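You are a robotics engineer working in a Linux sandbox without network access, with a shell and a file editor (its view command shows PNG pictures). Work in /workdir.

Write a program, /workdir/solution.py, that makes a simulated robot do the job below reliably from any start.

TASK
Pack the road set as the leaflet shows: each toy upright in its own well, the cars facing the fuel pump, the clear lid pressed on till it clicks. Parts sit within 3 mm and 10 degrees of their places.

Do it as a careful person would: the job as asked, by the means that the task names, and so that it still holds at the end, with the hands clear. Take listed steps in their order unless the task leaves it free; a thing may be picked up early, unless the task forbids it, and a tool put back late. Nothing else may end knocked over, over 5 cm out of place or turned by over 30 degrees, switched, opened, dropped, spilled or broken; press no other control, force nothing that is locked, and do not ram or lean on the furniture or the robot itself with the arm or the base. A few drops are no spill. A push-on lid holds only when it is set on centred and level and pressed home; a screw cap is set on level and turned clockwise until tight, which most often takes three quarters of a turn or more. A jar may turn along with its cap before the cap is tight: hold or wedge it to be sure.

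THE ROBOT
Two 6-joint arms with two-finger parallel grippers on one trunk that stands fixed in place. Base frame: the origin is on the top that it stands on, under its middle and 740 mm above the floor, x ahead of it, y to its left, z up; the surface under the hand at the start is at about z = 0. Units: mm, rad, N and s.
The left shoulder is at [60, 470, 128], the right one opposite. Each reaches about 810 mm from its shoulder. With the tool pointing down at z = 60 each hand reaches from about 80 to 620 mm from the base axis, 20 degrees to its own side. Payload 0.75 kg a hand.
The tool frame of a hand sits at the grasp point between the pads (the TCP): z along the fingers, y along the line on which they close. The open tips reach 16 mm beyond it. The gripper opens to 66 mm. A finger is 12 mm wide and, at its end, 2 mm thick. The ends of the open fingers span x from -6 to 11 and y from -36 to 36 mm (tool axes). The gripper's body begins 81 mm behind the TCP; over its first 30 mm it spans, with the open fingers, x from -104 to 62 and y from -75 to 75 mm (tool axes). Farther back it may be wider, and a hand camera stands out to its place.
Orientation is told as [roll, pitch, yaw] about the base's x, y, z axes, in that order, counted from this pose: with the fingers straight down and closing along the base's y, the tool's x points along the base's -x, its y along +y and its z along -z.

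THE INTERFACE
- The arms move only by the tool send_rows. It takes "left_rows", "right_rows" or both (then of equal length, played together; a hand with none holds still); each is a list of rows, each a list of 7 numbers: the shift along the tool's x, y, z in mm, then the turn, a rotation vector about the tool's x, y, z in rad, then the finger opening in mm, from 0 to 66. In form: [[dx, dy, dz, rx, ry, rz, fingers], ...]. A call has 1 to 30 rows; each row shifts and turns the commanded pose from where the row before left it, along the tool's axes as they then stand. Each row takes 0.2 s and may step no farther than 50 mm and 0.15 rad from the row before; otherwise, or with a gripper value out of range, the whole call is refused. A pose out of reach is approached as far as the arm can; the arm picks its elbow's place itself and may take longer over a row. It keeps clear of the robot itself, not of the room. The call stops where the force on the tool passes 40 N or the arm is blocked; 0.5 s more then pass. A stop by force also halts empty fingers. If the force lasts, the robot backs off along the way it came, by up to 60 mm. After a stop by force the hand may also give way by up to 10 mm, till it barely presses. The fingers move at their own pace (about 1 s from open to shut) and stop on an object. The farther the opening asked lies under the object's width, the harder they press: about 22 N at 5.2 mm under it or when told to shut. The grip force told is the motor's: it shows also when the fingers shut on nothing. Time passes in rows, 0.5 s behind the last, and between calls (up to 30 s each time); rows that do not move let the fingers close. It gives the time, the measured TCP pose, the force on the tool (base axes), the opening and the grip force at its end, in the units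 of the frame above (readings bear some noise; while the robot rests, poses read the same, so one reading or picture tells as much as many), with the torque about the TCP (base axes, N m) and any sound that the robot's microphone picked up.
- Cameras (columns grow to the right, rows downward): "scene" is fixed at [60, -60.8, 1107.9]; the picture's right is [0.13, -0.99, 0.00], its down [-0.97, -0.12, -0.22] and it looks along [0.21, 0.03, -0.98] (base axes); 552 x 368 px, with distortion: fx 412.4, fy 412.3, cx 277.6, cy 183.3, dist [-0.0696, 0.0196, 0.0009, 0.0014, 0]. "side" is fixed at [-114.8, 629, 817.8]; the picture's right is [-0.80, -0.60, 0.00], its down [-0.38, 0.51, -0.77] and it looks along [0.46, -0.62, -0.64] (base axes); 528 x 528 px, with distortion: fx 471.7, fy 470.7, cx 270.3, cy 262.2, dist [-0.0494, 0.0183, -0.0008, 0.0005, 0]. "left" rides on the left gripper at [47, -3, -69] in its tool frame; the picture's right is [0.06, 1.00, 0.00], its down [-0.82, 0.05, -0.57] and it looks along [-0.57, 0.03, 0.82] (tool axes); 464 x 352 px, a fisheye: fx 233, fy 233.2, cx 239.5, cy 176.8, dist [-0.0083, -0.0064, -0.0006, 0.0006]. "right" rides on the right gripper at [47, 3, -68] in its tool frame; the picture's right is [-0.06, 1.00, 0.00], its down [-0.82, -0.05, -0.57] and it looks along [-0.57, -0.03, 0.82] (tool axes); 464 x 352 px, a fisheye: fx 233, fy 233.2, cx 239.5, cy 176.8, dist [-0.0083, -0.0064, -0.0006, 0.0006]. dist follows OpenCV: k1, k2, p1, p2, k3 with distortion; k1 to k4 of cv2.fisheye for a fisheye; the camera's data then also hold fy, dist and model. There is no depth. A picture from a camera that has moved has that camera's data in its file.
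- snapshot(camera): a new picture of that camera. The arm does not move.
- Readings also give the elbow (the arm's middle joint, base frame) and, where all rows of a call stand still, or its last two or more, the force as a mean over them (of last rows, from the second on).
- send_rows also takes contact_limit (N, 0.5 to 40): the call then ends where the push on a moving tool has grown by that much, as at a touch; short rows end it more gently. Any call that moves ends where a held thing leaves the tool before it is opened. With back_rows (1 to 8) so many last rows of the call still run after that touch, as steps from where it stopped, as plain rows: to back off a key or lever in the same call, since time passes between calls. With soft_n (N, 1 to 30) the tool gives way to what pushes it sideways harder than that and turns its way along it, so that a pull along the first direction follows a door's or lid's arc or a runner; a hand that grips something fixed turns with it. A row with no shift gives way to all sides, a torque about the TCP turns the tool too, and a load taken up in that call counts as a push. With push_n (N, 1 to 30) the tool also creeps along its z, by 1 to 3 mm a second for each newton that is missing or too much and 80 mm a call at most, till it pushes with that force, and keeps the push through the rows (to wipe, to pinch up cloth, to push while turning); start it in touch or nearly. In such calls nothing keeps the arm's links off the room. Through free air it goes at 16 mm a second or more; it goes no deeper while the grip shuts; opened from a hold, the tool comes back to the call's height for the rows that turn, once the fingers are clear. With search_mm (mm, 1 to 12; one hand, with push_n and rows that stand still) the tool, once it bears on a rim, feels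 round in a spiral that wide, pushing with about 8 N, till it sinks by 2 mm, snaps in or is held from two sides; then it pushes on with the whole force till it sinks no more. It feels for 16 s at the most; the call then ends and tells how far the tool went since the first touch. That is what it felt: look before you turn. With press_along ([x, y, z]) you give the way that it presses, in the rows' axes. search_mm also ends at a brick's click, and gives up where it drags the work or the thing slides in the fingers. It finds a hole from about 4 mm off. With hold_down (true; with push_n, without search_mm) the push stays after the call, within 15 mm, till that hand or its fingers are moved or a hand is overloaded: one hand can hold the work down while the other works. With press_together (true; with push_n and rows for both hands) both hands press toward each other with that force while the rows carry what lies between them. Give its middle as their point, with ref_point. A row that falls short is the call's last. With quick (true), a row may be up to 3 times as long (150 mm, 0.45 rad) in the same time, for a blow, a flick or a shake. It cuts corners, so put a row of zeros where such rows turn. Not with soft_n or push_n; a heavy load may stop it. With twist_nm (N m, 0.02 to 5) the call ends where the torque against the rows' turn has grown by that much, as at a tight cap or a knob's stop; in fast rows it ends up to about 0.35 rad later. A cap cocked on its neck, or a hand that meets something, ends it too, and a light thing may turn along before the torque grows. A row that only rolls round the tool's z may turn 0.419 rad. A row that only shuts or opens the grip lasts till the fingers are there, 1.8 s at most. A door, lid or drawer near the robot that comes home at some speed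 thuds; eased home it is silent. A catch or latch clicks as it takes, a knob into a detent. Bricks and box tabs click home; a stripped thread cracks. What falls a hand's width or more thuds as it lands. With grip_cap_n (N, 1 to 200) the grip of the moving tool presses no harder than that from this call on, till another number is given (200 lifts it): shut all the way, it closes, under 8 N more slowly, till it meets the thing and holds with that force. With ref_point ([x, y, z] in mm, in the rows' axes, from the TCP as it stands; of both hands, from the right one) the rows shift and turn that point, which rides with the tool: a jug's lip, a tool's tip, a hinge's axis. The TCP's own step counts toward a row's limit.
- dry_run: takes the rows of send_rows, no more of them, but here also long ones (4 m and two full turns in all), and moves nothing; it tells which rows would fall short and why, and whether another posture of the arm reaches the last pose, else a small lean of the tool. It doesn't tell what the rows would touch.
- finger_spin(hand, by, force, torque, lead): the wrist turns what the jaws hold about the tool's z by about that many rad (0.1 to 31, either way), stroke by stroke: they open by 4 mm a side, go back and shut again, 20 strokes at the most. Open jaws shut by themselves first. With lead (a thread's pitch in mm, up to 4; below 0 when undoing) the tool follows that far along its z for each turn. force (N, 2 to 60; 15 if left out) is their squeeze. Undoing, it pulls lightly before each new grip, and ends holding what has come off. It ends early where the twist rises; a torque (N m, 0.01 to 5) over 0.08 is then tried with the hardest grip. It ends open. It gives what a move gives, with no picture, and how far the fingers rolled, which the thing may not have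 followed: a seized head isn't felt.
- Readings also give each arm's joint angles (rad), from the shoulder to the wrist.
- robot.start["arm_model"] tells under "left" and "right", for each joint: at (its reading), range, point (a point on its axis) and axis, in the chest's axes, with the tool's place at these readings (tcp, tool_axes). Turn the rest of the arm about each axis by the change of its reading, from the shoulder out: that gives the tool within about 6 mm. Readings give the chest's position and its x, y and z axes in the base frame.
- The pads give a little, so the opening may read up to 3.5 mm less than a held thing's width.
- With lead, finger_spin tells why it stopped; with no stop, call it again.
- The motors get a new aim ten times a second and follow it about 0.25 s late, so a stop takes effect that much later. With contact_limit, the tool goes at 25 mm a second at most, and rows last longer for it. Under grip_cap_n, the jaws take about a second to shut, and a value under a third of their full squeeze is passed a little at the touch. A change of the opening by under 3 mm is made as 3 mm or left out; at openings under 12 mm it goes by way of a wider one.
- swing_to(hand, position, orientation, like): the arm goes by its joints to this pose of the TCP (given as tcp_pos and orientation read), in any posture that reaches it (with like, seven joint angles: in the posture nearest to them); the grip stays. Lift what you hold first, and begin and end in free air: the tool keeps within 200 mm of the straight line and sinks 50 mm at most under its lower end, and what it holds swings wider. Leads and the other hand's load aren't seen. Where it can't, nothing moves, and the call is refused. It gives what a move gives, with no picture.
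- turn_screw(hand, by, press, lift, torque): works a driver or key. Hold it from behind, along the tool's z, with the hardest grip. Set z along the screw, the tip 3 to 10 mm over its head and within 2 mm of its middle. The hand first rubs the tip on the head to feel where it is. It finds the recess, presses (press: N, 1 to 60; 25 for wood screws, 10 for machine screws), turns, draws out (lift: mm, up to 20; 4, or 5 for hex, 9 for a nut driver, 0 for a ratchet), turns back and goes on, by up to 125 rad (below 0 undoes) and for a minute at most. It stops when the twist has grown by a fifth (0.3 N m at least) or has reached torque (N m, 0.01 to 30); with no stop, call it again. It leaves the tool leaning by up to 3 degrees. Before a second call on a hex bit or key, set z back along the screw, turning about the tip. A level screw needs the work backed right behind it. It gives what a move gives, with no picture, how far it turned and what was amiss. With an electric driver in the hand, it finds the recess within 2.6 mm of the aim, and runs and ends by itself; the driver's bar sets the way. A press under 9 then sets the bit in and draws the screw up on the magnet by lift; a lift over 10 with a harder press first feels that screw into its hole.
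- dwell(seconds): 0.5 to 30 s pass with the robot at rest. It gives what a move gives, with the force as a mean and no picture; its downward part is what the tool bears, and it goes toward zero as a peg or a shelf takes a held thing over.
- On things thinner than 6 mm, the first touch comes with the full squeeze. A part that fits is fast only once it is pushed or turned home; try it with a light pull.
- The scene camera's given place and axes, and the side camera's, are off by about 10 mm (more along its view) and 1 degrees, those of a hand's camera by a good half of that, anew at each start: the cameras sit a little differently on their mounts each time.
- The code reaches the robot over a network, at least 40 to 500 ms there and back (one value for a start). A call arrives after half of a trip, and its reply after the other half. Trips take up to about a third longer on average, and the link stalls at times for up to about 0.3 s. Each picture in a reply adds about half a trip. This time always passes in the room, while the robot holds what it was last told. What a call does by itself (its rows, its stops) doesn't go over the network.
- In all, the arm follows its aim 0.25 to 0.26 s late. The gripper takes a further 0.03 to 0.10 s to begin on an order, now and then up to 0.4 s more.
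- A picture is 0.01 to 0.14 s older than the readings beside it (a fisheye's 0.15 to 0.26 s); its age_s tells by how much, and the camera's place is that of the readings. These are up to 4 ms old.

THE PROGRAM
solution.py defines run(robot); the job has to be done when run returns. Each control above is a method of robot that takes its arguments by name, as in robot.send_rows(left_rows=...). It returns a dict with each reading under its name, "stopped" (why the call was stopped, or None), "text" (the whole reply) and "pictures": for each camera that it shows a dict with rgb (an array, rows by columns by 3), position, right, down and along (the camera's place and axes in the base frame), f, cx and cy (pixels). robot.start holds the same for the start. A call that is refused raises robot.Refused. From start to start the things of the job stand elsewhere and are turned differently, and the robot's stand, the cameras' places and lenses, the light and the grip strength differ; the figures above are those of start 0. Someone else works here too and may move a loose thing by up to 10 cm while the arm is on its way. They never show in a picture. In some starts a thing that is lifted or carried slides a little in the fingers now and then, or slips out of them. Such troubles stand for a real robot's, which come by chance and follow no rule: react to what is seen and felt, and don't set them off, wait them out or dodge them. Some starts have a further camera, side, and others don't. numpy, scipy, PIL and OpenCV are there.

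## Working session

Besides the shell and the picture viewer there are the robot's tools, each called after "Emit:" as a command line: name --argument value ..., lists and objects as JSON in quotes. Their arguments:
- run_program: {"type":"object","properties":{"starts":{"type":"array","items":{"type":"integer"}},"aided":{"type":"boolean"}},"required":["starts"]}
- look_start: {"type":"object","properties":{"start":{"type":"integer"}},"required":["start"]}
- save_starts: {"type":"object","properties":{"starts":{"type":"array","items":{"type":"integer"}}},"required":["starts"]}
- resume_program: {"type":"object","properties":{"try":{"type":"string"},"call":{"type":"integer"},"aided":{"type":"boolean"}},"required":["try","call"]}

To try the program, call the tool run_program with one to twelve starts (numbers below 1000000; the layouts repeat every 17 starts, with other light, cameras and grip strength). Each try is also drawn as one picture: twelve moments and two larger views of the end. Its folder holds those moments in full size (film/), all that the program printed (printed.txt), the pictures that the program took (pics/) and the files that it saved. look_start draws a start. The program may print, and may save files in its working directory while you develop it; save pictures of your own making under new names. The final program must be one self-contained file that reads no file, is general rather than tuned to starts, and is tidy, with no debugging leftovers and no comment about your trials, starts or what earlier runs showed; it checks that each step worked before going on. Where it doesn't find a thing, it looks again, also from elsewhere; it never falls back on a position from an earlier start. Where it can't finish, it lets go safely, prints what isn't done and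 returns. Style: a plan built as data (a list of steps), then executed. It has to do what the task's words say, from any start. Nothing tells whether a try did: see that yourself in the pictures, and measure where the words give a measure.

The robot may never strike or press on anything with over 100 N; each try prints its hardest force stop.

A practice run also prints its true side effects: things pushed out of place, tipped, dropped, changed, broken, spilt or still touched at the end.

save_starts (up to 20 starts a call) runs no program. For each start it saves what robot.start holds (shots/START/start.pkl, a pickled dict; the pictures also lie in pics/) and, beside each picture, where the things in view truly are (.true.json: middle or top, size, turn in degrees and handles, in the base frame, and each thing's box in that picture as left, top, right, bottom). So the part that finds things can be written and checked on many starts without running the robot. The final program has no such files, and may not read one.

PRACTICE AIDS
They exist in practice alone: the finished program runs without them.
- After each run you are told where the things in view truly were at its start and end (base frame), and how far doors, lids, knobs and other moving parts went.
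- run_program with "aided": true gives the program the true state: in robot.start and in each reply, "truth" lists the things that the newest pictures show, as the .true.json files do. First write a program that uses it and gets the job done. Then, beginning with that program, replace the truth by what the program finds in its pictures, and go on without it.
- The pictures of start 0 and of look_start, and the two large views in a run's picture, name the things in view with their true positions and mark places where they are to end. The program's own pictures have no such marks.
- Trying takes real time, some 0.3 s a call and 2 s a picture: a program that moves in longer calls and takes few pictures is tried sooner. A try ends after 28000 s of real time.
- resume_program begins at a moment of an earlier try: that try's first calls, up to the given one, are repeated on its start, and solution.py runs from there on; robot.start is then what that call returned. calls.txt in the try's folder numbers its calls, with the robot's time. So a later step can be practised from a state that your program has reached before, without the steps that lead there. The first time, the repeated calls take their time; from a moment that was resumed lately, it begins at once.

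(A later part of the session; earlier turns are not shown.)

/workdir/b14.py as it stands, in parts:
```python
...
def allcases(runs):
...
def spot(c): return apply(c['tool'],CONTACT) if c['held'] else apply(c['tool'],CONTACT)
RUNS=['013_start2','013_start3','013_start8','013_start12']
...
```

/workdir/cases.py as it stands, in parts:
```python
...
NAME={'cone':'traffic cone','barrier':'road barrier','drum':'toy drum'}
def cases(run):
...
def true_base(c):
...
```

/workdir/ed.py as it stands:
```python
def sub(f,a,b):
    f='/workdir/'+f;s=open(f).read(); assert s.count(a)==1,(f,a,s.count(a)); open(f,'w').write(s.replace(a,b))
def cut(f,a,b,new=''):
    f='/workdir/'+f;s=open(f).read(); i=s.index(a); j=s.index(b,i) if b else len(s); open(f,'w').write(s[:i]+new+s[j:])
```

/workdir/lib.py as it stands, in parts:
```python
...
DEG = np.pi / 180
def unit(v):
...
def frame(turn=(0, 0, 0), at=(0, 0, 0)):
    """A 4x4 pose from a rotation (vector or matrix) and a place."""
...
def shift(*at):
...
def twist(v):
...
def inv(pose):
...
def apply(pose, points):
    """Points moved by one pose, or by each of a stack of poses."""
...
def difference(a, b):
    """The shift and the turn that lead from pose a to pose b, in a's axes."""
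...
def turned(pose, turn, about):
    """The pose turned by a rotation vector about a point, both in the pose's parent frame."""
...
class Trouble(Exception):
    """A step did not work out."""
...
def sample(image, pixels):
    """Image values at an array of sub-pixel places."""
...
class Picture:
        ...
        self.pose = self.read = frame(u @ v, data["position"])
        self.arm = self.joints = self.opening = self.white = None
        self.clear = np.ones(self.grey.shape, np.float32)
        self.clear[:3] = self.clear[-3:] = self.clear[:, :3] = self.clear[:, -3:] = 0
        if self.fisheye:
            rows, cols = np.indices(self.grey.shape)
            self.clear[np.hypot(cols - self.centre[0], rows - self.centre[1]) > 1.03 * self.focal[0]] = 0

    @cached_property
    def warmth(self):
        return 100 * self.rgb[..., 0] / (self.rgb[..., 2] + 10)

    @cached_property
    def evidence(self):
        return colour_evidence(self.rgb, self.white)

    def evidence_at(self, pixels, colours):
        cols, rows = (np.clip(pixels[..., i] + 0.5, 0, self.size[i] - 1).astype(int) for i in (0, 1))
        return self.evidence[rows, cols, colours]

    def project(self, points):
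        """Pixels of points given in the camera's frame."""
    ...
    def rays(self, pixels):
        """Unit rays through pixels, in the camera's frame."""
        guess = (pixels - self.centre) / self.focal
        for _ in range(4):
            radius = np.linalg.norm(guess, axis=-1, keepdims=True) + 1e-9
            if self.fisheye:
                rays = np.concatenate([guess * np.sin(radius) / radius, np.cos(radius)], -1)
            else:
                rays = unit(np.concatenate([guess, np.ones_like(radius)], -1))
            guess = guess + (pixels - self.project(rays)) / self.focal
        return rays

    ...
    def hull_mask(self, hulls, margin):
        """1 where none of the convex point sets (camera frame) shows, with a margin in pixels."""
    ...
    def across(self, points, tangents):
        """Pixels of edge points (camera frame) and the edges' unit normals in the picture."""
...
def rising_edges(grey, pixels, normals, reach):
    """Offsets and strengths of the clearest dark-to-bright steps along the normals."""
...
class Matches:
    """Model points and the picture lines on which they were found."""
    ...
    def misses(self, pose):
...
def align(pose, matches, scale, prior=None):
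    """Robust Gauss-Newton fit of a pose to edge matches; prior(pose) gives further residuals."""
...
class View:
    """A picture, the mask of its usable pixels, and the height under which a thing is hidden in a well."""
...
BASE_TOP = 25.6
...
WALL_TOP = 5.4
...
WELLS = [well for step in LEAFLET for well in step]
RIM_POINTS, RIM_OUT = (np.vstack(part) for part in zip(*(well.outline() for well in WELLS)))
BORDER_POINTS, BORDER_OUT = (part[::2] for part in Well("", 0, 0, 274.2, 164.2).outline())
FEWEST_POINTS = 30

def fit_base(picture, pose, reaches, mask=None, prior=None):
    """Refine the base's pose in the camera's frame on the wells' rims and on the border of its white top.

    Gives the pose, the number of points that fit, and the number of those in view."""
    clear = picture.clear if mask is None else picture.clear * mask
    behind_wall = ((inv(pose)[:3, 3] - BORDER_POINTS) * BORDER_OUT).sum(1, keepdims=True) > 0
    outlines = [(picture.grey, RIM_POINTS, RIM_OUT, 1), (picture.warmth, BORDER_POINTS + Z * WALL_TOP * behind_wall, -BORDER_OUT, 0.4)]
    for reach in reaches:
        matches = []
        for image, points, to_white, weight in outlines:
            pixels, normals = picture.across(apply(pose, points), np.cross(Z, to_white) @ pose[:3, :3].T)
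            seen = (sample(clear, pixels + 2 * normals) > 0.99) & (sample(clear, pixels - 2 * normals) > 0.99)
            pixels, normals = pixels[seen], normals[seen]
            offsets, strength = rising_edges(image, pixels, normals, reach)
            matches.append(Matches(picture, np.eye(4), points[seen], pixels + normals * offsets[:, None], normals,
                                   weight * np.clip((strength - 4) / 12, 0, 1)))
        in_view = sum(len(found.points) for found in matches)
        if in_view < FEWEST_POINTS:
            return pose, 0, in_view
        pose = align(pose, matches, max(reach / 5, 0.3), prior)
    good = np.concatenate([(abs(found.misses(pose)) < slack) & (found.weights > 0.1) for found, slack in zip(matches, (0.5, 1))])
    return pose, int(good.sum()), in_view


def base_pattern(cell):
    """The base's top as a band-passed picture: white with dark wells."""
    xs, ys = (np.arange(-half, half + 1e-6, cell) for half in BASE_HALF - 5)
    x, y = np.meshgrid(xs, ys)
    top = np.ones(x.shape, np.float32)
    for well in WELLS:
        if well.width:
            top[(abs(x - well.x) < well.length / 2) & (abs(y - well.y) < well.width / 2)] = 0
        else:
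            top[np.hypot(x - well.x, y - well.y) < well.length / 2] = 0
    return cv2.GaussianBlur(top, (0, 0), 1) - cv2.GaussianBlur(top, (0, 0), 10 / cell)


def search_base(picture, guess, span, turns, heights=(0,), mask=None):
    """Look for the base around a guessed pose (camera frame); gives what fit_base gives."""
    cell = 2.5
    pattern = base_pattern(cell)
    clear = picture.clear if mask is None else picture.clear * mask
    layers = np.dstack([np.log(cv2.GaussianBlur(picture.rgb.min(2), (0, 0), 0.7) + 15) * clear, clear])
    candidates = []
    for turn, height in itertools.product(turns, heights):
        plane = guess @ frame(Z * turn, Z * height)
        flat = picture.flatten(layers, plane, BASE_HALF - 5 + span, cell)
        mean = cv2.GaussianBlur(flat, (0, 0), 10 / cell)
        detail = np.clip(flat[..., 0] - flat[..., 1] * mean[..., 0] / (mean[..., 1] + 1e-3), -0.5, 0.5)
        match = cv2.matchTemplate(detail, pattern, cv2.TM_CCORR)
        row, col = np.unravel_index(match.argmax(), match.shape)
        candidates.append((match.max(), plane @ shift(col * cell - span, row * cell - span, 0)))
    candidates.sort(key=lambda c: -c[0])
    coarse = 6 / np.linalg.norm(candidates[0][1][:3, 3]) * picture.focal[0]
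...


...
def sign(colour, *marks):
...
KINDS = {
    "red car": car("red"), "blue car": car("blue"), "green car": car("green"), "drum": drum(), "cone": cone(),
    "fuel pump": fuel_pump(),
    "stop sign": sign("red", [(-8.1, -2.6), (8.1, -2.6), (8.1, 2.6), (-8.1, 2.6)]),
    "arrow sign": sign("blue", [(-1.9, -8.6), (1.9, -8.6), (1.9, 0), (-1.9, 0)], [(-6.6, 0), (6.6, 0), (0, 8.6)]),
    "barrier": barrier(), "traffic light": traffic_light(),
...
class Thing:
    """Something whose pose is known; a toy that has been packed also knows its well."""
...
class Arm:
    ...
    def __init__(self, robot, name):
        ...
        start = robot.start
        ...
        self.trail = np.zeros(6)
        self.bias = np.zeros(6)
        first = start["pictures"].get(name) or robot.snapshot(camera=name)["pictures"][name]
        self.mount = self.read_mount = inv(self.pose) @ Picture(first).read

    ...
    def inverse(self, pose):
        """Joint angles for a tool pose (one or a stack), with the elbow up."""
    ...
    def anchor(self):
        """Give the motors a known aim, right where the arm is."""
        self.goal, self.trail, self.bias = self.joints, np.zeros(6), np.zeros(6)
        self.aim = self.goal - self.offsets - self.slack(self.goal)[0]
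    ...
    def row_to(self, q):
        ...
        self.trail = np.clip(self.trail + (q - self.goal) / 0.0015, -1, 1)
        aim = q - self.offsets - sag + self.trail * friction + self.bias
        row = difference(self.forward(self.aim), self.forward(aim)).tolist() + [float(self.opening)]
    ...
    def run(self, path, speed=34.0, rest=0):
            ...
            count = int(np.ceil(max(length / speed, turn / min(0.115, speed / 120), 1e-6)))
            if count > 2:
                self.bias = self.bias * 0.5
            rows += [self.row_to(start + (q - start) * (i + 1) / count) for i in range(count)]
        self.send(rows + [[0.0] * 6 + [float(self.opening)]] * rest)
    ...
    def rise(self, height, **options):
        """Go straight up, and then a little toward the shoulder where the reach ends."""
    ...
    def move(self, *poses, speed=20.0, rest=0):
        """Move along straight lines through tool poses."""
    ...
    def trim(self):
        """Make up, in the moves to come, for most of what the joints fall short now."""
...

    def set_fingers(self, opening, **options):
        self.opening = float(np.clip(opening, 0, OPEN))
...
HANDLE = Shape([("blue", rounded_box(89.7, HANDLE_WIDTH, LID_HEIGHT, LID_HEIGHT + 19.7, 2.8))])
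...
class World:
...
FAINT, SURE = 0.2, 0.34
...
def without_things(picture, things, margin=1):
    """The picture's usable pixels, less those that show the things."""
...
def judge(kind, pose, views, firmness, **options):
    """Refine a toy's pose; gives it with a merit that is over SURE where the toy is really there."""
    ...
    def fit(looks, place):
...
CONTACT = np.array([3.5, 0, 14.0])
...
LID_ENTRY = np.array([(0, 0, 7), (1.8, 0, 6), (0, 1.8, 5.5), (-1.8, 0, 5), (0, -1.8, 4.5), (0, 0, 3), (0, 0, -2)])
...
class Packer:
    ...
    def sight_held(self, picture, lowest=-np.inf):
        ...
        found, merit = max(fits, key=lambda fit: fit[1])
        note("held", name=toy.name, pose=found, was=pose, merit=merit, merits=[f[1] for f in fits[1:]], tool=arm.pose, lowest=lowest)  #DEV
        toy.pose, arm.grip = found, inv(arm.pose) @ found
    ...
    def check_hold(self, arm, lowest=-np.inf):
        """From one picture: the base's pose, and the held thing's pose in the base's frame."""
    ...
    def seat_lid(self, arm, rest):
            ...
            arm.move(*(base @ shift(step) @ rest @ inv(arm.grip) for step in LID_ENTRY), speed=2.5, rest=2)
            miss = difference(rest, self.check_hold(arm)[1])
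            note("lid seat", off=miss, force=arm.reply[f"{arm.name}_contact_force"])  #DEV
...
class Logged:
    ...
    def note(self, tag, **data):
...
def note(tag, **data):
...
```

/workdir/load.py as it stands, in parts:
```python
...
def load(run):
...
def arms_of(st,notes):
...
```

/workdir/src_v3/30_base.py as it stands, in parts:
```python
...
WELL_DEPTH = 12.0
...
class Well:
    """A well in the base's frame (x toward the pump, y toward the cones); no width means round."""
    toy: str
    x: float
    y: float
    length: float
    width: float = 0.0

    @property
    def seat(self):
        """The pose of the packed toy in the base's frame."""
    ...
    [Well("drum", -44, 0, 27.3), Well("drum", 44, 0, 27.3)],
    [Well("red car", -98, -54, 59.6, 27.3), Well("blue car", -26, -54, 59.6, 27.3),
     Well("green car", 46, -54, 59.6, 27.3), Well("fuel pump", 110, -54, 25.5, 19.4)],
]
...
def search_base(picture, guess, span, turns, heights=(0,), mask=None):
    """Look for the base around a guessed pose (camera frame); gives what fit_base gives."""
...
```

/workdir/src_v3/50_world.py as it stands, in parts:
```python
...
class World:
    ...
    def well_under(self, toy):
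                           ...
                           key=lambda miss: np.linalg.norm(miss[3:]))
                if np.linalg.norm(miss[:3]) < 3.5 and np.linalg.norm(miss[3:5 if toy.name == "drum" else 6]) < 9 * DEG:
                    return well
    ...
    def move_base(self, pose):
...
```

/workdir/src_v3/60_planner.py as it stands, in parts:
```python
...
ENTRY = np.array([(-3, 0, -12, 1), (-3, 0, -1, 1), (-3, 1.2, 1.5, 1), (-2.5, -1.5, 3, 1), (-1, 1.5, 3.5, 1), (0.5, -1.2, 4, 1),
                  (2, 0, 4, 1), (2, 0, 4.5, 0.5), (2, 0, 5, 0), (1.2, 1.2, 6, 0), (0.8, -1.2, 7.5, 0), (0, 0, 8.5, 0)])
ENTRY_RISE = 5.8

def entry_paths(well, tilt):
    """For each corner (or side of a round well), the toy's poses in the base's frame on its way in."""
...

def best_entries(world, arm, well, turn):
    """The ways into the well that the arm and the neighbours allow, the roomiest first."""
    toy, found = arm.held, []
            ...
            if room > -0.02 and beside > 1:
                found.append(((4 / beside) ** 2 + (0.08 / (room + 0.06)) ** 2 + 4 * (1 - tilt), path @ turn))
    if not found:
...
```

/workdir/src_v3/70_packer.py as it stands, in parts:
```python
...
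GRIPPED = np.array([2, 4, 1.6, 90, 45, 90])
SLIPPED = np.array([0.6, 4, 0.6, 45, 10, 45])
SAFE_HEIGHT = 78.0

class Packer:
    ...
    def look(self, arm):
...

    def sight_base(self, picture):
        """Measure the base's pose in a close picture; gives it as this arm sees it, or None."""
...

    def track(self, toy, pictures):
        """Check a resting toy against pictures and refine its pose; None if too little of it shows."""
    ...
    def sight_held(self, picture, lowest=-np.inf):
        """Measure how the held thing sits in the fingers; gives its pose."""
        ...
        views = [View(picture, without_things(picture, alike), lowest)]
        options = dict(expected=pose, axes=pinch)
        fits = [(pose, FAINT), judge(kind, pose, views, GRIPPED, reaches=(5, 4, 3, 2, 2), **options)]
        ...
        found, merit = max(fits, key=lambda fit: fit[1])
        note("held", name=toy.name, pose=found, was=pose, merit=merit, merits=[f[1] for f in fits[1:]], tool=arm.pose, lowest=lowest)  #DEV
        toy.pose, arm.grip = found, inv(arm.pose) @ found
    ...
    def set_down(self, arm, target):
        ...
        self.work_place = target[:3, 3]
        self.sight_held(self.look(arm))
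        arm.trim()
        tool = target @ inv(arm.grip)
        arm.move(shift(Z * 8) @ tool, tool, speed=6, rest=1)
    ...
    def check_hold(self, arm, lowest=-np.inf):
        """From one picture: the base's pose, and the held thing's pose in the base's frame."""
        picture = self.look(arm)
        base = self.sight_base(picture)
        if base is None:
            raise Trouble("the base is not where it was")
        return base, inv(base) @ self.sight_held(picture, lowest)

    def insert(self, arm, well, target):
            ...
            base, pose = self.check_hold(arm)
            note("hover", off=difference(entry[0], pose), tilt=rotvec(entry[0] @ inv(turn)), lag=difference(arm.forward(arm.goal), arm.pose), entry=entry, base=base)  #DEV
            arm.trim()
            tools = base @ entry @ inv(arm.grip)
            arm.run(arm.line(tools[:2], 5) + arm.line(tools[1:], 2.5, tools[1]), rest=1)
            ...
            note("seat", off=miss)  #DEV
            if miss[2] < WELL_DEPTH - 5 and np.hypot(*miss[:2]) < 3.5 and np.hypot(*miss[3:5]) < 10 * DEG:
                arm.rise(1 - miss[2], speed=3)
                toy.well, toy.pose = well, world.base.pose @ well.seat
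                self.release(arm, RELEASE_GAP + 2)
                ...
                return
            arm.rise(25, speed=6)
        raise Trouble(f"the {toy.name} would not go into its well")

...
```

```bash
cd /workdir && cat > c15.py <<'EOF'
from cases import *
import sys
np.set_printoptions(suppress=True,linewidth=250,formatter={'float':lambda x:f'{x:5.1f}'})
rows=[]
for run in sorted(glob.glob('runs/'+sys.argv[1])):
    st,log,notes=pickle.load(open(run+'/log.pkl','rb'));arms,_=arms_of(st,notes);print(run)
    for i,t,d in notes:
        if t=='plan': name=d['name'];arm=arms[d['arm']]
        if t=='held': tool=d['tool']
        if t=='hover' and 'entry' in d:
            rad=unit((tool[:3,3]-arm.shoulder)*[1,1,0]);A=np.array([rad,np.cross(Z,rad),Z]);hl=A@tool[:3,:3]@d['lag'][:3]
            ql=(arm.inverse(tool)-arm.inverse(tool@inv(twist(d['lag']))))*1e3;h=tool;e=d['entry'];way=A@d['base'][:3,:3]@unit((e[8]-e[-1])[:3,3]*[1,1,0])
        if t=='down': dl=A@d['lag']
        if t=='seat':
            rows.append(np.r_[hl,dl,d['off'][2]>7,ql])
            if d['off'][2]>7: print(f'{i:3} {name[:8]:8}',arm.name[0],'hover lag',hl,'joints',ql,'down lag',dl,'way',way[:2])
R=np.array(rows);print('hover lag mean',R[:,:3].mean(0),'sd',R[:,:3].std(0),'joints',R[:,7:].mean(0),R[:,7:].std(0))
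for k in(0,1,2):
    ok=R[:,6]==0;print(k,'slope ok',np.polyfit(R[ok,k],R[ok,3+k],1),'rim',np.polyfit(R[~ok,k],R[~ok,3+k],1))
EOF
OMP_NUM_THREADS=1 python c15.py '013*'
```

```text
runs/013_start12
209 barrier  r hover lag [  1.9   2.6  -3.3] joints [  2.7  12.1 -11.8   5.5   1.0  -4.2] down lag [ -0.6  -0.4   2.4] way [  0.4   0.9]
290 drum     r hover lag [ -0.3  -1.8  -4.0] joints [ -1.5   2.8   8.9  -6.2 -10.7   2.8] down lag [  0.0   0.6   6.2] way [ -0.4   0.9]
297 drum     r hover lag [ -0.3   0.5  -1.9] joints [  1.3  -0.1   6.5  -1.6  -5.7   5.3] down lag [  1.5   0.6   6.3] way [  0.3   0.9]
304 drum     r hover lag [  0.9  -1.7   0.7] joints [ -3.3   6.6 -14.5   1.1   9.3  -6.6] down lag [  2.7   0.6   5.9] way [  0.5  -0.9]
runs/013_start2
249 drum     r hover lag [  0.2   1.9  -1.8] joints [  2.1  -3.1  11.5   3.3 -15.2   6.2] down lag [ -0.0   1.1  -0.1] way [  0.2   1.0]
256 drum     r hover lag [ -0.4   0.8  -1.3] joints [  0.5   0.9   3.9   5.2  -3.9  -1.0] down lag [  2.8  -1.3  10.0] way [  0.8   0.5]
263 drum     r hover lag [ -0.6   1.5  -2.3] joints [  2.4   1.8   6.2   7.0  -8.1  -5.2] down lag [  2.9  -0.6  10.6] way [  0.2   1.0]
runs/013_start3
166 cone     r hover lag [  1.6   3.9  -0.9] joints [  5.3   8.6 -10.6   5.6   2.0  -4.0] down lag [  1.2  -3.3   7.7] way [ -0.2  -1.0]
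223 stop sig r hover lag [  0.7   2.9  -1.1] joints [  4.0   3.3  -0.2   7.7  -2.9  -7.2] down lag [  1.5  -2.2   7.3] way [ -0.8  -0.6]
445 fuel pum r hover lag [  1.3   0.5  -3.2] joints [  2.9   9.6   5.2  25.3  -5.3 -25.7] down lag [  4.5  -0.3   5.8] way [ -0.2  -1.0]
runs/013_start8
146 arrow si r hover lag [  0.3   2.5  -1.3] joints [  3.9   3.7  -1.9   1.6   0.5  -2.8] down lag [  2.4  -3.1   9.5] way [ -0.9  -0.5]
190 barrier  l hover lag [ -0.1   2.3  -0.9] joints [  4.2   0.7   2.6   1.6  -2.7  -1.2] down lag [ -0.0  -2.3   6.4] way [ -1.0  -0.1]
198 barrier  l hover lag [  0.3  -1.1  -0.9] joints [ -1.8  -0.0   2.0  -1.6  -4.8   0.0] down lag [  0.6  -3.1   6.8] way [  0.1  -1.0]
256 drum     r hover lag [  0.3   2.8  -0.2] joints [  7.3   0.5  -2.9 -13.3  -1.1  10.8] down lag [  2.0  -4.4   8.0] way [ -0.8  -0.6]
310 fuel pum l hover lag [  0.1   4.0  -1.5] joints [  8.1   1.6   2.5  -0.4  -3.9   0.7] down lag [  3.6  -1.0   6.4] way [  0.1   1.0]
351 green ca l hover lag [  0.9   2.6  -1.4] joints [  4.5   7.5  -8.8   0.8   6.2  -3.2] down lag [  1.6  -4.4   8.2] way [ -1.0  -0.0]
391 red car  r hover lag [ -0.7   1.6  -0.7] joints [  5.9  -1.9   6.0 -11.5  -4.5  15.0] down lag [  1.1   2.0   7.8] way [ -1.0  -0.0]
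398 red car  r hover lag [ -1.5   1.0  -0.7] joints [  3.5  -7.9  17.5  -6.2 -12.7   1.2] down lag [  0.3   1.7   7.2] way [ -0.0   1.0]
405 red car  r hover lag [ -0.6   0.1  -2.3] joints [ -0.1   1.5   4.6   1.0  -3.2   2.1] down lag [  1.1   1.7   6.6] way [ -1.0  -0.0]
592 cone     l hover lag [  2.2  -2.4  -2.0] joints [ -5.4  13.5 -19.4   4.5   6.8  -6.7] down lag [  3.3  -1.9  12.4] way [ -0.3   1.0]
599 cone     l hover lag [  1.3   2.2  -0.4] joints [  2.9   4.6  -6.5   3.6   1.4  -3.2] down lag [  4.7   0.1  12.9] way [ -0.9  -0.3]
606 cone     l hover lag [  0.8   2.2  -1.6] joints [  5.6   4.5  -1.4  -7.9  -2.2  12.8] down lag [  3.4  -2.6  12.0] way [ -0.3   1.0]
hover lag mean [  0.2   1.0  -1.4] sd [  0.9   1.8   1.6] joints [  2.1   2.2   1.2  -0.6  -3.3   1.5] [  3.3   4.4   6.9   6.0   6.1   7.0]
0 slope ok [  0.1   0.3] rim [  0.5   1.7]
1 slope ok [ -0.2   0.1] rim [ -0.4  -0.5]
2 slope ok [ -0.2  -0.0] rim [  0.7   8.6]
```

```bash
cd /workdir
python - <<'EOF'
from ed import *
sub('src/20_pictures.py','''    @cached_property
    def warmth(self):''','''    @cached_property
    def whiteness(self):
        return self.rgb.min(2)

    @cached_property
    def warmth(self):''')
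cut('src/30_base.py','def fit_base(','def base_pattern','''def fit_base(picture, pose, reaches, mask=None, prior=None):
    """Refine the base's pose in the camera's frame on the wells' rims and on the border of its white top.

    Gives the pose, the number of points that fit, and the number of those in view."""
    clear = picture.clear if mask is None else picture.clear * mask
    behind_wall = ((inv(pose)[:3, 3] - BORDER_POINTS) * BORDER_OUT).sum(1, keepdims=True) > 0
    outlines = [(picture.whiteness, RIM_POINTS, RIM_OUT, 1), (picture.warmth, BORDER_POINTS + Z * WALL_TOP * behind_wall, -BORDER_OUT, 0.4)]
    for reach in reaches:
        matches = []
        for image, points, to_white, weight in outlines:
            pixels, normals = picture.across(apply(pose, points), np.cross(Z, to_white) @ pose[:3, :3].T)
            seen = sample(picture.clear, pixels - 2 * normals) * sample(clear, pixels + 1.5 * normals) * sample(clear, pixels + 3 * normals) > 0.99
            pixels, normals = pixels[seen], normals[seen]
            offsets, strength = rising_edges(image, pixels, normals, reach)
            targets = pixels + normals * offsets[:, None]
            contrast = strength / (sample(image, targets + normals) + 12)
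            matches.append(Matches(picture, np.eye(4), points[seen], targets, normals, weight * np.clip(contrast * 9 - 0.35, 0, 1)))
        in_view = sum(len(found.points) for found in matches)
        if in_view < FEWEST_POINTS:
            return pose, 0, in_view
        pose = align(pose, matches, max(reach / 5, 0.3), prior)
    good = np.concatenate([(abs(found.misses(pose)) < slack) & (found.weights > 0.1) for found, slack in zip(matches, (0.7, 1))])
    return pose, int(good.sum()), in_view


def follow_rims(picture, base, things):
    """Fit the base near a pose, with things standing on it or over it.

    Gives its pose in the camera's frame and the share of its outline that was found (None if too little is in view)."""
    to_camera = inv(picture.pose)
    parts = [apply(thing.pose, part) for thing in things for part in thing.shape.parts]
    mask = picture.hull_mask([apply(to_camera, np.maximum(part, [-np.inf, -np.inf, BASE_TOP])) for part in parts if part[:, 2].max() > BASE_TOP], 0)
    expected, fits = to_camera @ base, []

    def prior(trial):
        return difference(expected, trial) * [0.6, 0.6, 0.5, 300, 300, 90]

    for nudge in (0 * X, X, -X, Y, -Y):
        seen, count, in_view = fit_base(picture, expected @ shift(3.5 * nudge), (7, 5, 3, 2, 2), mask, prior)
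        if in_view < FEWEST_POINTS and not fits:
            return expected, None
        fits.append((seen, count / (in_view + 10)))
        if fits[-1][1] > 0.8:
            break
    return max(fits, key=lambda fit: fit[1])


''')
sub('src/30_base.py','np.log(cv2.GaussianBlur(picture.rgb.min(2), (0, 0), 0.7) + 15)','np.log(cv2.GaussianBlur(picture.whiteness, (0, 0), 0.7) + 15)')
EOF
./build.sh lib.py dev.py
cat > b16.py <<'EOF'
from b14 import *
def sight3(c,base):
    p=c['p'];things=[Thing('',KINDS[WELLS[w].toy],base@WELLS[w].seat) for w in c['packed']]
    if c['held']: things.append(Thing('',KINDS.get(c['held'][0],HANDLE),c['held'][1]))
    seen,share=follow_rims(p,base,things);return p.pose@seen,share
if __name__=='__main__':
    rng=np.random.default_rng(0);R=[];q=[0,2,10,50,90,98,100]
    for c in allcases(sys.argv[1:] or RUNS):
        F=[sight3(c,c['cal']@shift(*rng.normal(0,1.8,2)*(k>0),0)) for k in range(3)]
        at=np.array([apply(inv(p),spot(c)) for p,s in F]);err=np.nan;tb=true_base(c)
        if c['held'] and c['held'][0]!='lid' and tb is not None and c['held'][2]<0:
            nm=c['held'][0];e=apply(inv(F[0][0])@c['held'][1],KINDS[nm].centre)
            ts=[apply(inv(tb),np.array(t['centre']))-e for t in c['truth'] if t['name'].endswith(NAME.get(nm,nm))]
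            if ts: err=np.hypot(*min(ts,key=np.linalg.norm)[:2])
        a=rng.uniform(0,6.3);r=rng.uniform(8,50);pose,s=sight3(c,c['cal']@frame(Z*rng.normal(0,.1),[r*np.cos(a),r*np.sin(a),0]))
        R.append([min(s for p,s in F),np.ptp(at[:,:2],axis=0).max(),err,(s or 0) if np.linalg.norm((apply(inv(pose),spot(c))-at[0])[:2])>3 else np.nan])
        if R[-1][0]<.6 or R[-1][1]>.6 or R[-1][3]>.42: print(c['run'],c['i'],c['held'] and c['held'][0],np.array(R[-1]))
    for n,col in zip(('share','scatter','err','false'),np.array(R).T): print(n,np.nanpercentile(col,q))
EOF
time OMP_NUM_THREADS=1 python b16.py
```

```text
013_start2 163 arrow sign [0.91 0.01  nan 0.47]
013_start2 247 drum [0.9  0.02 1.07 0.44]
013_start2 305 None [0.86 0.01  nan 0.46]
013_start3 122 cone [0.57 0.04 1.33 0.09]
013_start3 204 cone [0.9  0.03 0.94 0.45]
013_start8 277 drum [0.87 0.02 0.68 0.43]
013_start12 65 None [0.97 0.57  nan 0.87]
013_start12 335 drum [0.91 0.    nan 0.45]
013_start12 422 None [0.69 0.68  nan 0.21]
share [0.57 0.64 0.71 0.88 0.95 0.96 0.97]
scatter [0.   0.   0.01 0.02 0.12 0.28 0.68]
err [0.07 0.15 0.31 0.85 1.56 4.33 8.12]
false [0.04 0.07 0.08 0.14 0.28 0.44 0.87]
real	0m52.371s
user	0m52.064s
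sys	0m0.260s
```

```bash
cd /workdir && python - <<'EOF'
from ed import *
cut('src/70_packer.py','    def sight_base(self, picture):','    def track(self','''    def measure_base(self, picture):
        """The base's pose as a picture shows it near its known place, and the share of it that fits (None if it hardly shows)."""
        world = self.world
        held = [Thing("load", arm.held.shape, arm.pose @ arm.grip) for arm in self.arms if arm.held]
        seen, share = follow_rims(picture, world.base.pose, [toy for toy in world.toys if toy.well] + held)
        note("base", pose=picture.pose @ seen, was=world.base.pose, share=share)  #DEV
        return picture.pose @ seen, share

    def sight_base(self, picture):
        """Bring the base's place up to date from a close picture; gives its pose as that arm sees it."""
        pose, share = self.measure_base(picture)
        if share is not None and share < BASE_SURE:
            raise Trouble("the base is not where it was")
        self.world.move_base(pose)
        return pose

    def follow_base(self, pictures):
        """Look for the base in case it has been moved, and set the pictures that show it well right by it."""
        world = self.world
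        rims = apply(world.base.pose, RIM_POINTS)
        showing = [p for p in pictures if sample(p.clear, p.pixels(rims)).mean() > 0.3]
        showing.sort(key=lambda p: -sample(p.clear, p.pixels(rims)).mean() / np.linalg.norm(p.pose[:3, 3] - rims.mean(0)))
        for search in (False, True):
            for picture in showing[:3]:
                if search:
                    seen, count, _ = search_base(picture, inv(picture.pose) @ world.base.pose, 140, np.arange(-48, 49, 4) * DEG)
                    note("search base", count=count, pose=difference(world.base.pose, picture.pose @ seen))  #DEV
                    if count > 100:
                        world.move_base(picture.pose @ seen)
                pose, share = self.measure_base(picture)
                if (share or 0) > BASE_SURE + 0.08:
                    world.move_base(pose)
                    for other in showing:
                        pose, share = self.measure_base(other)
                        if (share or 0) > BASE_SURE:
                            other.pose = world.base.pose @ inv(pose) @ other.pose
                    return

''')
sub('src/70_packer.py','''SLIPPED = np.array([0.6, 4, 0.6, 45, 10, 45])
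''','''BASE_SURE = 0.5
''')
cut('src/70_packer.py','        options = dict(expected=pose, axes=pinch)','        note("held"','''        fits = [(pose, FAINT)]
        for slip in (0, 4, 8):
            if fits[-1][1] < SURE + 0.25:
                found, merit = judge(kind, shift(-Z * slip) @ pose, views, GRIPPED, reaches=(5, 4, 3, 2, 2), axes=pinch)
                fits.append((found, merit - 0.02 * slip))
        found, merit = max(fits, key=lambda fit: fit[1])
''')
sub('src/70_packer.py','''        base = self.sight_base(picture)
        if base is None:
            raise Trouble("the base is not where it was")
        return base''','''        base = self.sight_base(picture)
        return base''')
sub('src/70_packer.py','''        self.sight_held(self.look(arm))
        arm.trim()
''','''        self.sight_held(self.look(arm))
''')
sub('src/70_packer.py','''entry=entry, base=base)  #DEV
            arm.trim()
''','''entry=entry, base=base)  #DEV
''')
sub('src/70_packer.py','''            if miss[2] < WELL_DEPTH - 5 and np.hypot(*miss[:2]) < 3.5 and np.hypot(*miss[3:5]) < 10 * DEG:
                arm.rise(1 - miss[2], speed=3)
''','''            if miss[2] < WELL_DEPTH - 5 - 0.6 * well.overhang and np.hypot(*miss[:2]) < 6 and np.hypot(*miss[3:5]) < 12 * DEG:
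                arm.rise(min(1 - miss[2], -0.5), speed=3)
''')
sub('src/70_packer.py','''                picture = self.look(arm)
                self.sight_base(picture)
                if self.track''','''                picture = self.look(arm)
                picture.pose = world.base.pose @ inv(self.sight_base(picture)) @ picture.pose
                if self.track''')
sub('src/70_packer.py','''            arm.rise(25, speed=6)
        raise Trouble(f"the {toy.name} would''','''            arm.grip = inv(arm.pose) @ shift(-Z * max(miss[2] - WELL_DEPTH, 0)) @ arm.pose @ arm.grip
            arm.rise(25, speed=6)
        raise Trouble(f"the {toy.name} would''')
sub('src/30_base.py','''    """A well in the base's frame (x toward the pump, y toward the cones); no width means round."""''',
'''    """A well in the base's frame (x toward the pump, y toward the cones); no width means round.

    overhang: the height at which the toy's ends stand out over its wheels."""''')
sub('src/30_base.py','''    width: float = 0.0

''','''    width: float = 0.0
    overhang: float = 0.0

''')
sub('src/30_base.py','''    [Well("red car", -98, -54, 59.6, 27.3), Well("blue car", -26, -54, 59.6, 27.3),
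     Well("green car", 46, -54, 59.6, 27.3), Well''','''    [Well("red car", -98, -54, 59.6, 27.3, 5.5), Well("blue car", -26, -54, 59.6, 27.3, 5.5),
     Well("green car", 46, -54, 59.6, 27.3, 5.5), Well''')
cut('src/60_planner.py','def entry_paths(','def best_entries','''def tip_in(well, lead, tilt, rows, sunk=0.0):
    """The toy's poses in the base's frame for rows of ENTRY; lead points to the corner or side that goes in first."""
    half = np.array([well.length, well.width or well.length, 1]) / 2
    turn = np.cross(Z, lead * (ENTRY_RISE + 1.2 * (np.linalg.norm(lead) < 1.1)) / (2 * half)) * tilt
    return np.array([shift(well.x, well.y, 0) @ shift(lead * along + np.cross(Z, unit(lead)) * across)
                     @ turned(shift(-Z * min(depth + sunk, WELL_DEPTH - 1)), turn * share, lead * half)
                     for along, across, depth, share in rows])


def entry_paths(well, tilt):
    """The ways into a well, one for each corner or side. A car's wheels go in sideways first, then its ends lengthwise."""
    for angle in np.arange(45, 405, 90 if well.width else 45) * DEG:
        way = np.array([np.cos(angle), np.sin(angle), 0])
        lead = np.sign(way) if well.width else way
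        if well.overhang:
            wheels = shift(-3 * lead * X) @ tip_in(well, lead * Y, tilt, ENTRY[:9])
            yield np.vstack([wheels, tip_in(well, lead * X, 0.7, ENTRY[3:] * [1, 0.5, 1, 1], well.overhang)])
        else:
            yield tip_in(well, lead, tilt, ENTRY)


''')
sub('src/60_planner.py','''    """The ways into the well that the arm and the neighbours allow, the roomiest first."""''','''    """The ways into the well that the arm and the neighbours allow; roomy ones that do not swing the toy in the fingers first."""''')
sub('src/60_planner.py','''                found.append(((4 / beside) ** 2 + (0.08 / (room + 0.06)) ** 2 + 4 * (1 - tilt), path @ turn))''',
'''                swing = unit(difference(tools[-1], tools[0])[3:])[1] ** 2
                found.append(((4 / beside) ** 2 + (0.08 / (room + 0.06)) ** 2 + 4 * (1 - tilt) + 2 * swing, path @ turn))''')
sub('src/50_world.py','''np.linalg.norm(miss[:3]) < 3.5 and np.linalg.norm(miss[3:5 if toy.name == "drum" else 6]) < 9 * DEG''','''np.linalg.norm(miss[:3]) < 4.5 and np.linalg.norm(miss[3:5 if toy.name == "drum" else 6]) < 10 * DEG''')
EOF
grep -n "sight_base\|trim" src/*.py
```

```text
src/40_arm.py:182:    def trim(self):
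src/70_packer.py:164:    def sight_base(self, picture):
src/70_packer.py:283:        base = self.sight_base(picture)
src/70_packer.py:309:                picture.pose = world.base.pose @ inv(self.sight_base(picture)) @ picture.pose
src/70_packer.py:396:                arm.trim()
```

```bash
cd /workdir && cat l6.py; OMP_NUM_THREADS=1 python l6.py '013_start2' | cut -c1-170 | tail -32;  OMP_NUM_THREADS=1 python l6.py '01[12]*' | cut -c1-170 | head -50
```

```text
from load import *
import sys
k=np.array([1,1,1,57.3,57.3,57.3])
for run in sorted(glob.glob('runs/'+sys.argv[1])):
    st,log,notes=pickle.load(open(run+'/log.pkl','rb'));print(run);m=b=None
    for i,t,d in notes:
        if t=='held': m=np.round(d['merits'],2)
        if t=='base': b=(d['count'],round(d['share'],2))
        if t=='lid': print(i,t,d['pose'][:3,3],np.round(d['merits'],2),d['views'])
        if t=='plan' and d['name']=='lid': print(i,d['arm'],'ro',round(-np.arcsin(d['tool'][2,0])/DEG),round(d['cost'],1))
        if t in('lid hover','lid seat'): print(i,t,(d['off']*k).round(1),m,b,d.get('force',''))
        if t=='press': print(i,t,d['heard'],[log[i-1][2][h+'_contact_force'] for h in('left',)],log[i-1][2]['left_tcp_pos'],log[i][2]['left_contact_force'])
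runs/013_start2
65 lid [341.1  305.57   8.93] [1.01 1.01] 3
385 left ro -10 1.0
393 lid hover [ 2.6  2.2 46.2  0.4 -0.1 -0.3] [1.] (56, 0.95) 
395 lid hover [ 1.3  0.  -1.8 -0.1  0.3  0.1] [0.98] (49, 0.91) 
408 left ro -10 1.0
416 lid hover [ 1.   2.8 45.3  0.2  0.  -0.3] [0.99] (55, 0.96) 
418 lid hover [ 1.6  1.  -2.1  0.4 -0.2  0.2] [0.97] (54, 0.93) 
420 lid hover [ 1.7  0.4 -1.8  0.4 -0.1 -0.2] [0.98] (49, 0.83) 
422 lid hover [ 0.2 -1.5  0.2  0.   0.   0.2] [0.98] (56, 0.89) 
424 lid hover [-1.1 -0.7  0.7  0.   0.1  0.4] [0.98] (49, 0.84) 
438 left ro -10 1.0
446 lid hover [ 1.   1.6 47.7  0.4 -0.1 -0.2] [0.98] (54, 0.92) 
448 lid hover [ 2.2  1.  -0.3  0.2  0.2  0.5] [0.97] (53, 0.93) 
450 lid hover [-0.2  0.1 -0.6  0.1 -0.3 -0.7] [0.99] (51, 0.84) 
452 lid hover [ 0.6  0.5 -4.   0.2 -0.5  0.5] [1.] (52, 0.9) 
454 lid hover [ 2.8  2.6 -2.4  0.4 -0.3 -0.5] [0.99] (54, 0.9) 
457 lid seat [-1.  -4.7  7.5 -0.4  0.9  0.8] [0.99] (43, 0.72) [0.2, 0.0, 3.2]
459 lid hover [ 0.7 -5.   3.8 -0.2  0.4  0.6] [0.98] (56, 0.97) 
461 lid hover [-0.2 -4.4  4.9 -0.2  0.6  0.7] [0.96] (57, 0.97) 
463 lid hover [-0.8 -1.6  1.9 -0.2  0.4  0.1] [0.99] (58, 0.94) 
465 lid hover [ 1.1 -0.1  0.3 -0.1 -0.   0.2] [0.99] (54, 0.92) 
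467 lid seat [-1.5  0.4  0.7  0.   0.5  0. ] [1.] (38, 0.6) [0.0, 2.5, 7.2]
468 press snap [[-4.4, 9.8, 30.1]] [354.3, 27.9, 103.2] [-1.9, 4.1, 0.5]
runs/011_start2
runs/012_start9
65 lid [337.81 254.26   8.91] [0.97 0.97] 3
155 lid hover [ 0.6  0.7 51.9 -0.6 -0.1  0.3] [0.94] (326, 0.97) 
157 lid hover [-1.5 -1.2  1.2  0.   0.   0.1] [0.96] (321, 0.94) 
159 lid hover [-1.4 -0.2 -2.6  0.2  0.   0.1] [0.93] (308, 0.9) 
161 lid hover [ 0.3  0.5 -3.2  0.3 -0.3 -0.1] [0.96] (327, 0.94) 
163 lid seat [ 0.1 -0.8  2.  -0.   0.3 -0.2] [0.92] (313, 0.92) [-0.5, -0.6, 1.2]
164 press snap [[-11.1, 21.0, 28.7]] [351.6, -15.2, 99.6] [-1.5, 1.4, 0.8]
```

```bash
cd /workdir && python - <<'EOF'
from ed import *
cut('src/40_arm.py','    def trim(self):','    def set_fingers')
sub('src/40_arm.py','''        self.bias = np.zeros(6)
''','')
sub('src/40_arm.py','self.goal, self.trail, self.bias = self.joints, np.zeros(6), np.zeros(6)','self.goal, self.trail = self.joints, np.zeros(6)')
sub('src/40_arm.py',' + self.trail * friction + self.bias',' + self.trail * friction')
sub('src/40_arm.py','''            if count > 2:
                self.bias = self.bias * 0.5
''','')
cut('src/70_packer.py','        for _ in range(4):\n            for _ in range(5):','            miss = difference(rest, self.check_hold','''        for width in (1, 1.5, 1, 2):
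            for _ in range(3):
                base, pose = self.check_hold(arm)
                miss = difference(hover, pose)
                note("lid hover", off=miss)  #DEV
                if (abs(miss) < [2, 2, 5, 1.2 * DEG, DEG, 0.6 * DEG]).all():
                    break
                arm.move(*(base @ shift(Z * height) @ hover @ inv(arm.grip) for height in (max(miss[2], 3), 0)), speed=6, rest=2)
            arm.move(*(base @ shift(step) @ rest @ inv(arm.grip) for step in LID_ENTRY * [width, width, 1]), speed=2.5, rest=2)
''')
EOF
grep -n "bias" src/*.py; ./build.sh lib.py dev.py; ./build.sh solution.py dev.py
cat > h4.py <<'EOF'
from b16 import *
# in-hand estimate, new slip search, against truth
R=[]
for c in allcases(RUNS):
    if not c['held'] or c['held'][0]=='lid': continue
    nm,pose,lowest=c['held'];p=c['p'];kind=KINDS[nm];base,_=sight3(c,c['cal']);tb=true_base(c)
    if tb is None: continue
    alike=[Thing('',KINDS[WELLS[w].toy],base@WELLS[w].seat) for w in c['packed'] if KINDS[WELLS[w].toy].colour==kind.colour]
    views=[View(p,without_things(p,alike),lowest)];pinch=c['tool']@shift(CONTACT)
    fits=[(pose,FAINT)]
    for slip in (0,4,8):
        if fits[-1][1]<SURE+0.25:
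            f,m=judge(kind,shift(-Z*slip)@pose,views,GRIPPED,reaches=(5,4,3,2,2),axes=pinch);fits.append((f,m-.02*slip))
    k=int(np.argmax([f[1] for f in fits]));E=[]
    for q in(pose,fits[k][0]):
        e=apply(inv(base)@q,kind.centre);ts=[apply(inv(tb),np.array(t['centre']))-e for t in c['truth'] if t['name'].endswith(NAME.get(nm,nm))]
        E.append(min(ts,key=np.linalg.norm) if ts else e*np.nan)
    R.append(np.r_[E[0],E[1],lowest>0])
    if np.hypot(*E[1][:2])>2.2 or abs(E[1][2]+.5)>2.7 or k!=1: print(c['run'][9:],c['i'],nm,'in' if lowest>0 else '',E[0],E[1],k,np.array([f[1] for f in fits[1:]]))
R=np.array(R)
for s in(0,1):
    r=R[R[:,6]==s];print(np.nanmedian(r,0),np.nanpercentile(abs(r-np.nanmedian(r,0)),[68,95],axis=0))
EOF
OMP_NUM_THREADS=1 python h4.py
```

```text
2 163 arrow sign in [ 0.3  -0.45 -0.25] [-0.4  -0.43  3.46] 2 [0.27 0.31 0.2 ]
2 254 drum  [-7.75  0.87 -4.48] [-7.74  0.76 -4.42] 1 [0.97]
2 256 drum in [-8.2   0.74 -2.35] [-8.64  0.95 -2.87] 1 [0.82]
2 261 drum  [-8.02  1.28 -4.51] [-7.6   0.97 -4.25] 1 [0.95]
2 263 drum in [-6.97 -0.37 -2.81] [-7.55 -0.24 -3.45] 1 [0.8]
3 84 cone  [ 2.65 -1.11 -3.06] [ 1.64 -0.61 -0.25] 2 [0.35 0.39 0.01]
3 91 cone  [ 2.74 -1.47 -3.29] [ 2.76 -1.33 -3.22] 1 [0.39 0.37 0.03]
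3 442 fuel pump  [3.54 0.44 0.58] [2.18 0.58 0.85] 1 [0.63]
8 146 arrow sign in [ 0.35  0.39 -1.95] [-0.77  0.38  5.93] 3 [0.46 0.46 0.47]
8 223 traffic light in [ 0.18 -0.04 -1.85] [ 0.11 -0.06  1.8 ] 2 [0.53 0.65]
8 351 green car in [-1.32 -0.03  1.95] [-1.92 -0.06  2.35] 1 [0.67]
8 356 green car  [-2.25  0.88  1.89] [-2.26  0.72  1.89] 1 [0.63]
8 512 cone  [-0.01 -0.53 -4.14] [-0.01 -0.53 -4.14] 0 [ 0.08 -0.01 -0.1 ]
8 515 cone  [-0.39 -1.17 -1.09] [-0.39 -1.17 -1.09] 0 [-0.03 -0.11 -0.06]
8 590 cone  [-0.68  0.29 -5.61] [-0.72  0.48 -1.36] 2 [0.51 0.55 0.45]
8 592 cone in [-0.    0.19 -6.27] [-0.    0.32 -6.22] 1 [0.48 0.43 0.43]
8 597 cone  [-1.03 -1.31 -5.16] [-1.03 -1.25 -5.14] 1 [0.48 0.37 0.2 ]
8 599 cone in [-0.64  0.19 -6.09] [-1.03  0.02 -1.99] 2 [0.42 0.45 0.42]
8 604 cone  [-0.94  0.3  -6.13] [-1.02  0.13 -5.91] 1 [0.51 0.46 0.36]
8 606 cone in [-0.45  0.4  -5.85] [-0.81  0.36  2.08] 3 [0.39 0.37 0.43]
12 174 stop sign  [ 1.56 -0.11 -1.34] [1.76 0.13 2.55] 2 [0.31 0.36 0.25]
12 176 stop sign in [ 0.39  0.66 -1.12] [0.01 0.82 2.69] 2 [0.36 0.37 0.19]
12 190 arrow sign  [ 1.82  0.18 -5.32] [ 1.44  0.07 -1.55] 2 [0.4  0.47 0.22]
12 418 fuel pump in [-0.48 -2.33 -1.06] [-0.49 -2.86 -1.  ] 1 [0.78]
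[-0.08 -0.15 -0.98 -0.17 -0.09 -0.96  0.  ] [[0.69 0.7  1.21 0.68 0.65 1.08 0.  ]
 [2.42 1.19 3.52 2.01 1.2  3.24 0.  ]]
[-0.14  0.01 -0.87 -0.2  -0.03 -0.63  1.  ] [[0.66 0.57 0.97 0.7  0.62 1.18 0.  ]
 [1.51 1.33 2.61 1.67 1.28 2.94 0.  ]]
```

```bash
cd /workdir && python - <<'EOF'
from ed import *
cut('src/70_packer.py','        fits = [(pose, FAINT)]','        note("held"','''        found, merit = judge(kind, pose, views, GRIPPED, reaches=(5, 4, 3, 2, 2), axes=pinch)
        found = found if merit > FAINT else pose
''')
sub('src/70_packer.py','merits=[f[1] for f in fits[1:]]','merits=[merit]')
sub('l6.py',"b=(d['count'],round(d['share'],2))","b=round(d['share'] or -1,2)")
EOF
./build.sh lib.py dev.py; ./build.sh solution.py dev.py; python -c "import lib"
```

```text
(no output)
```

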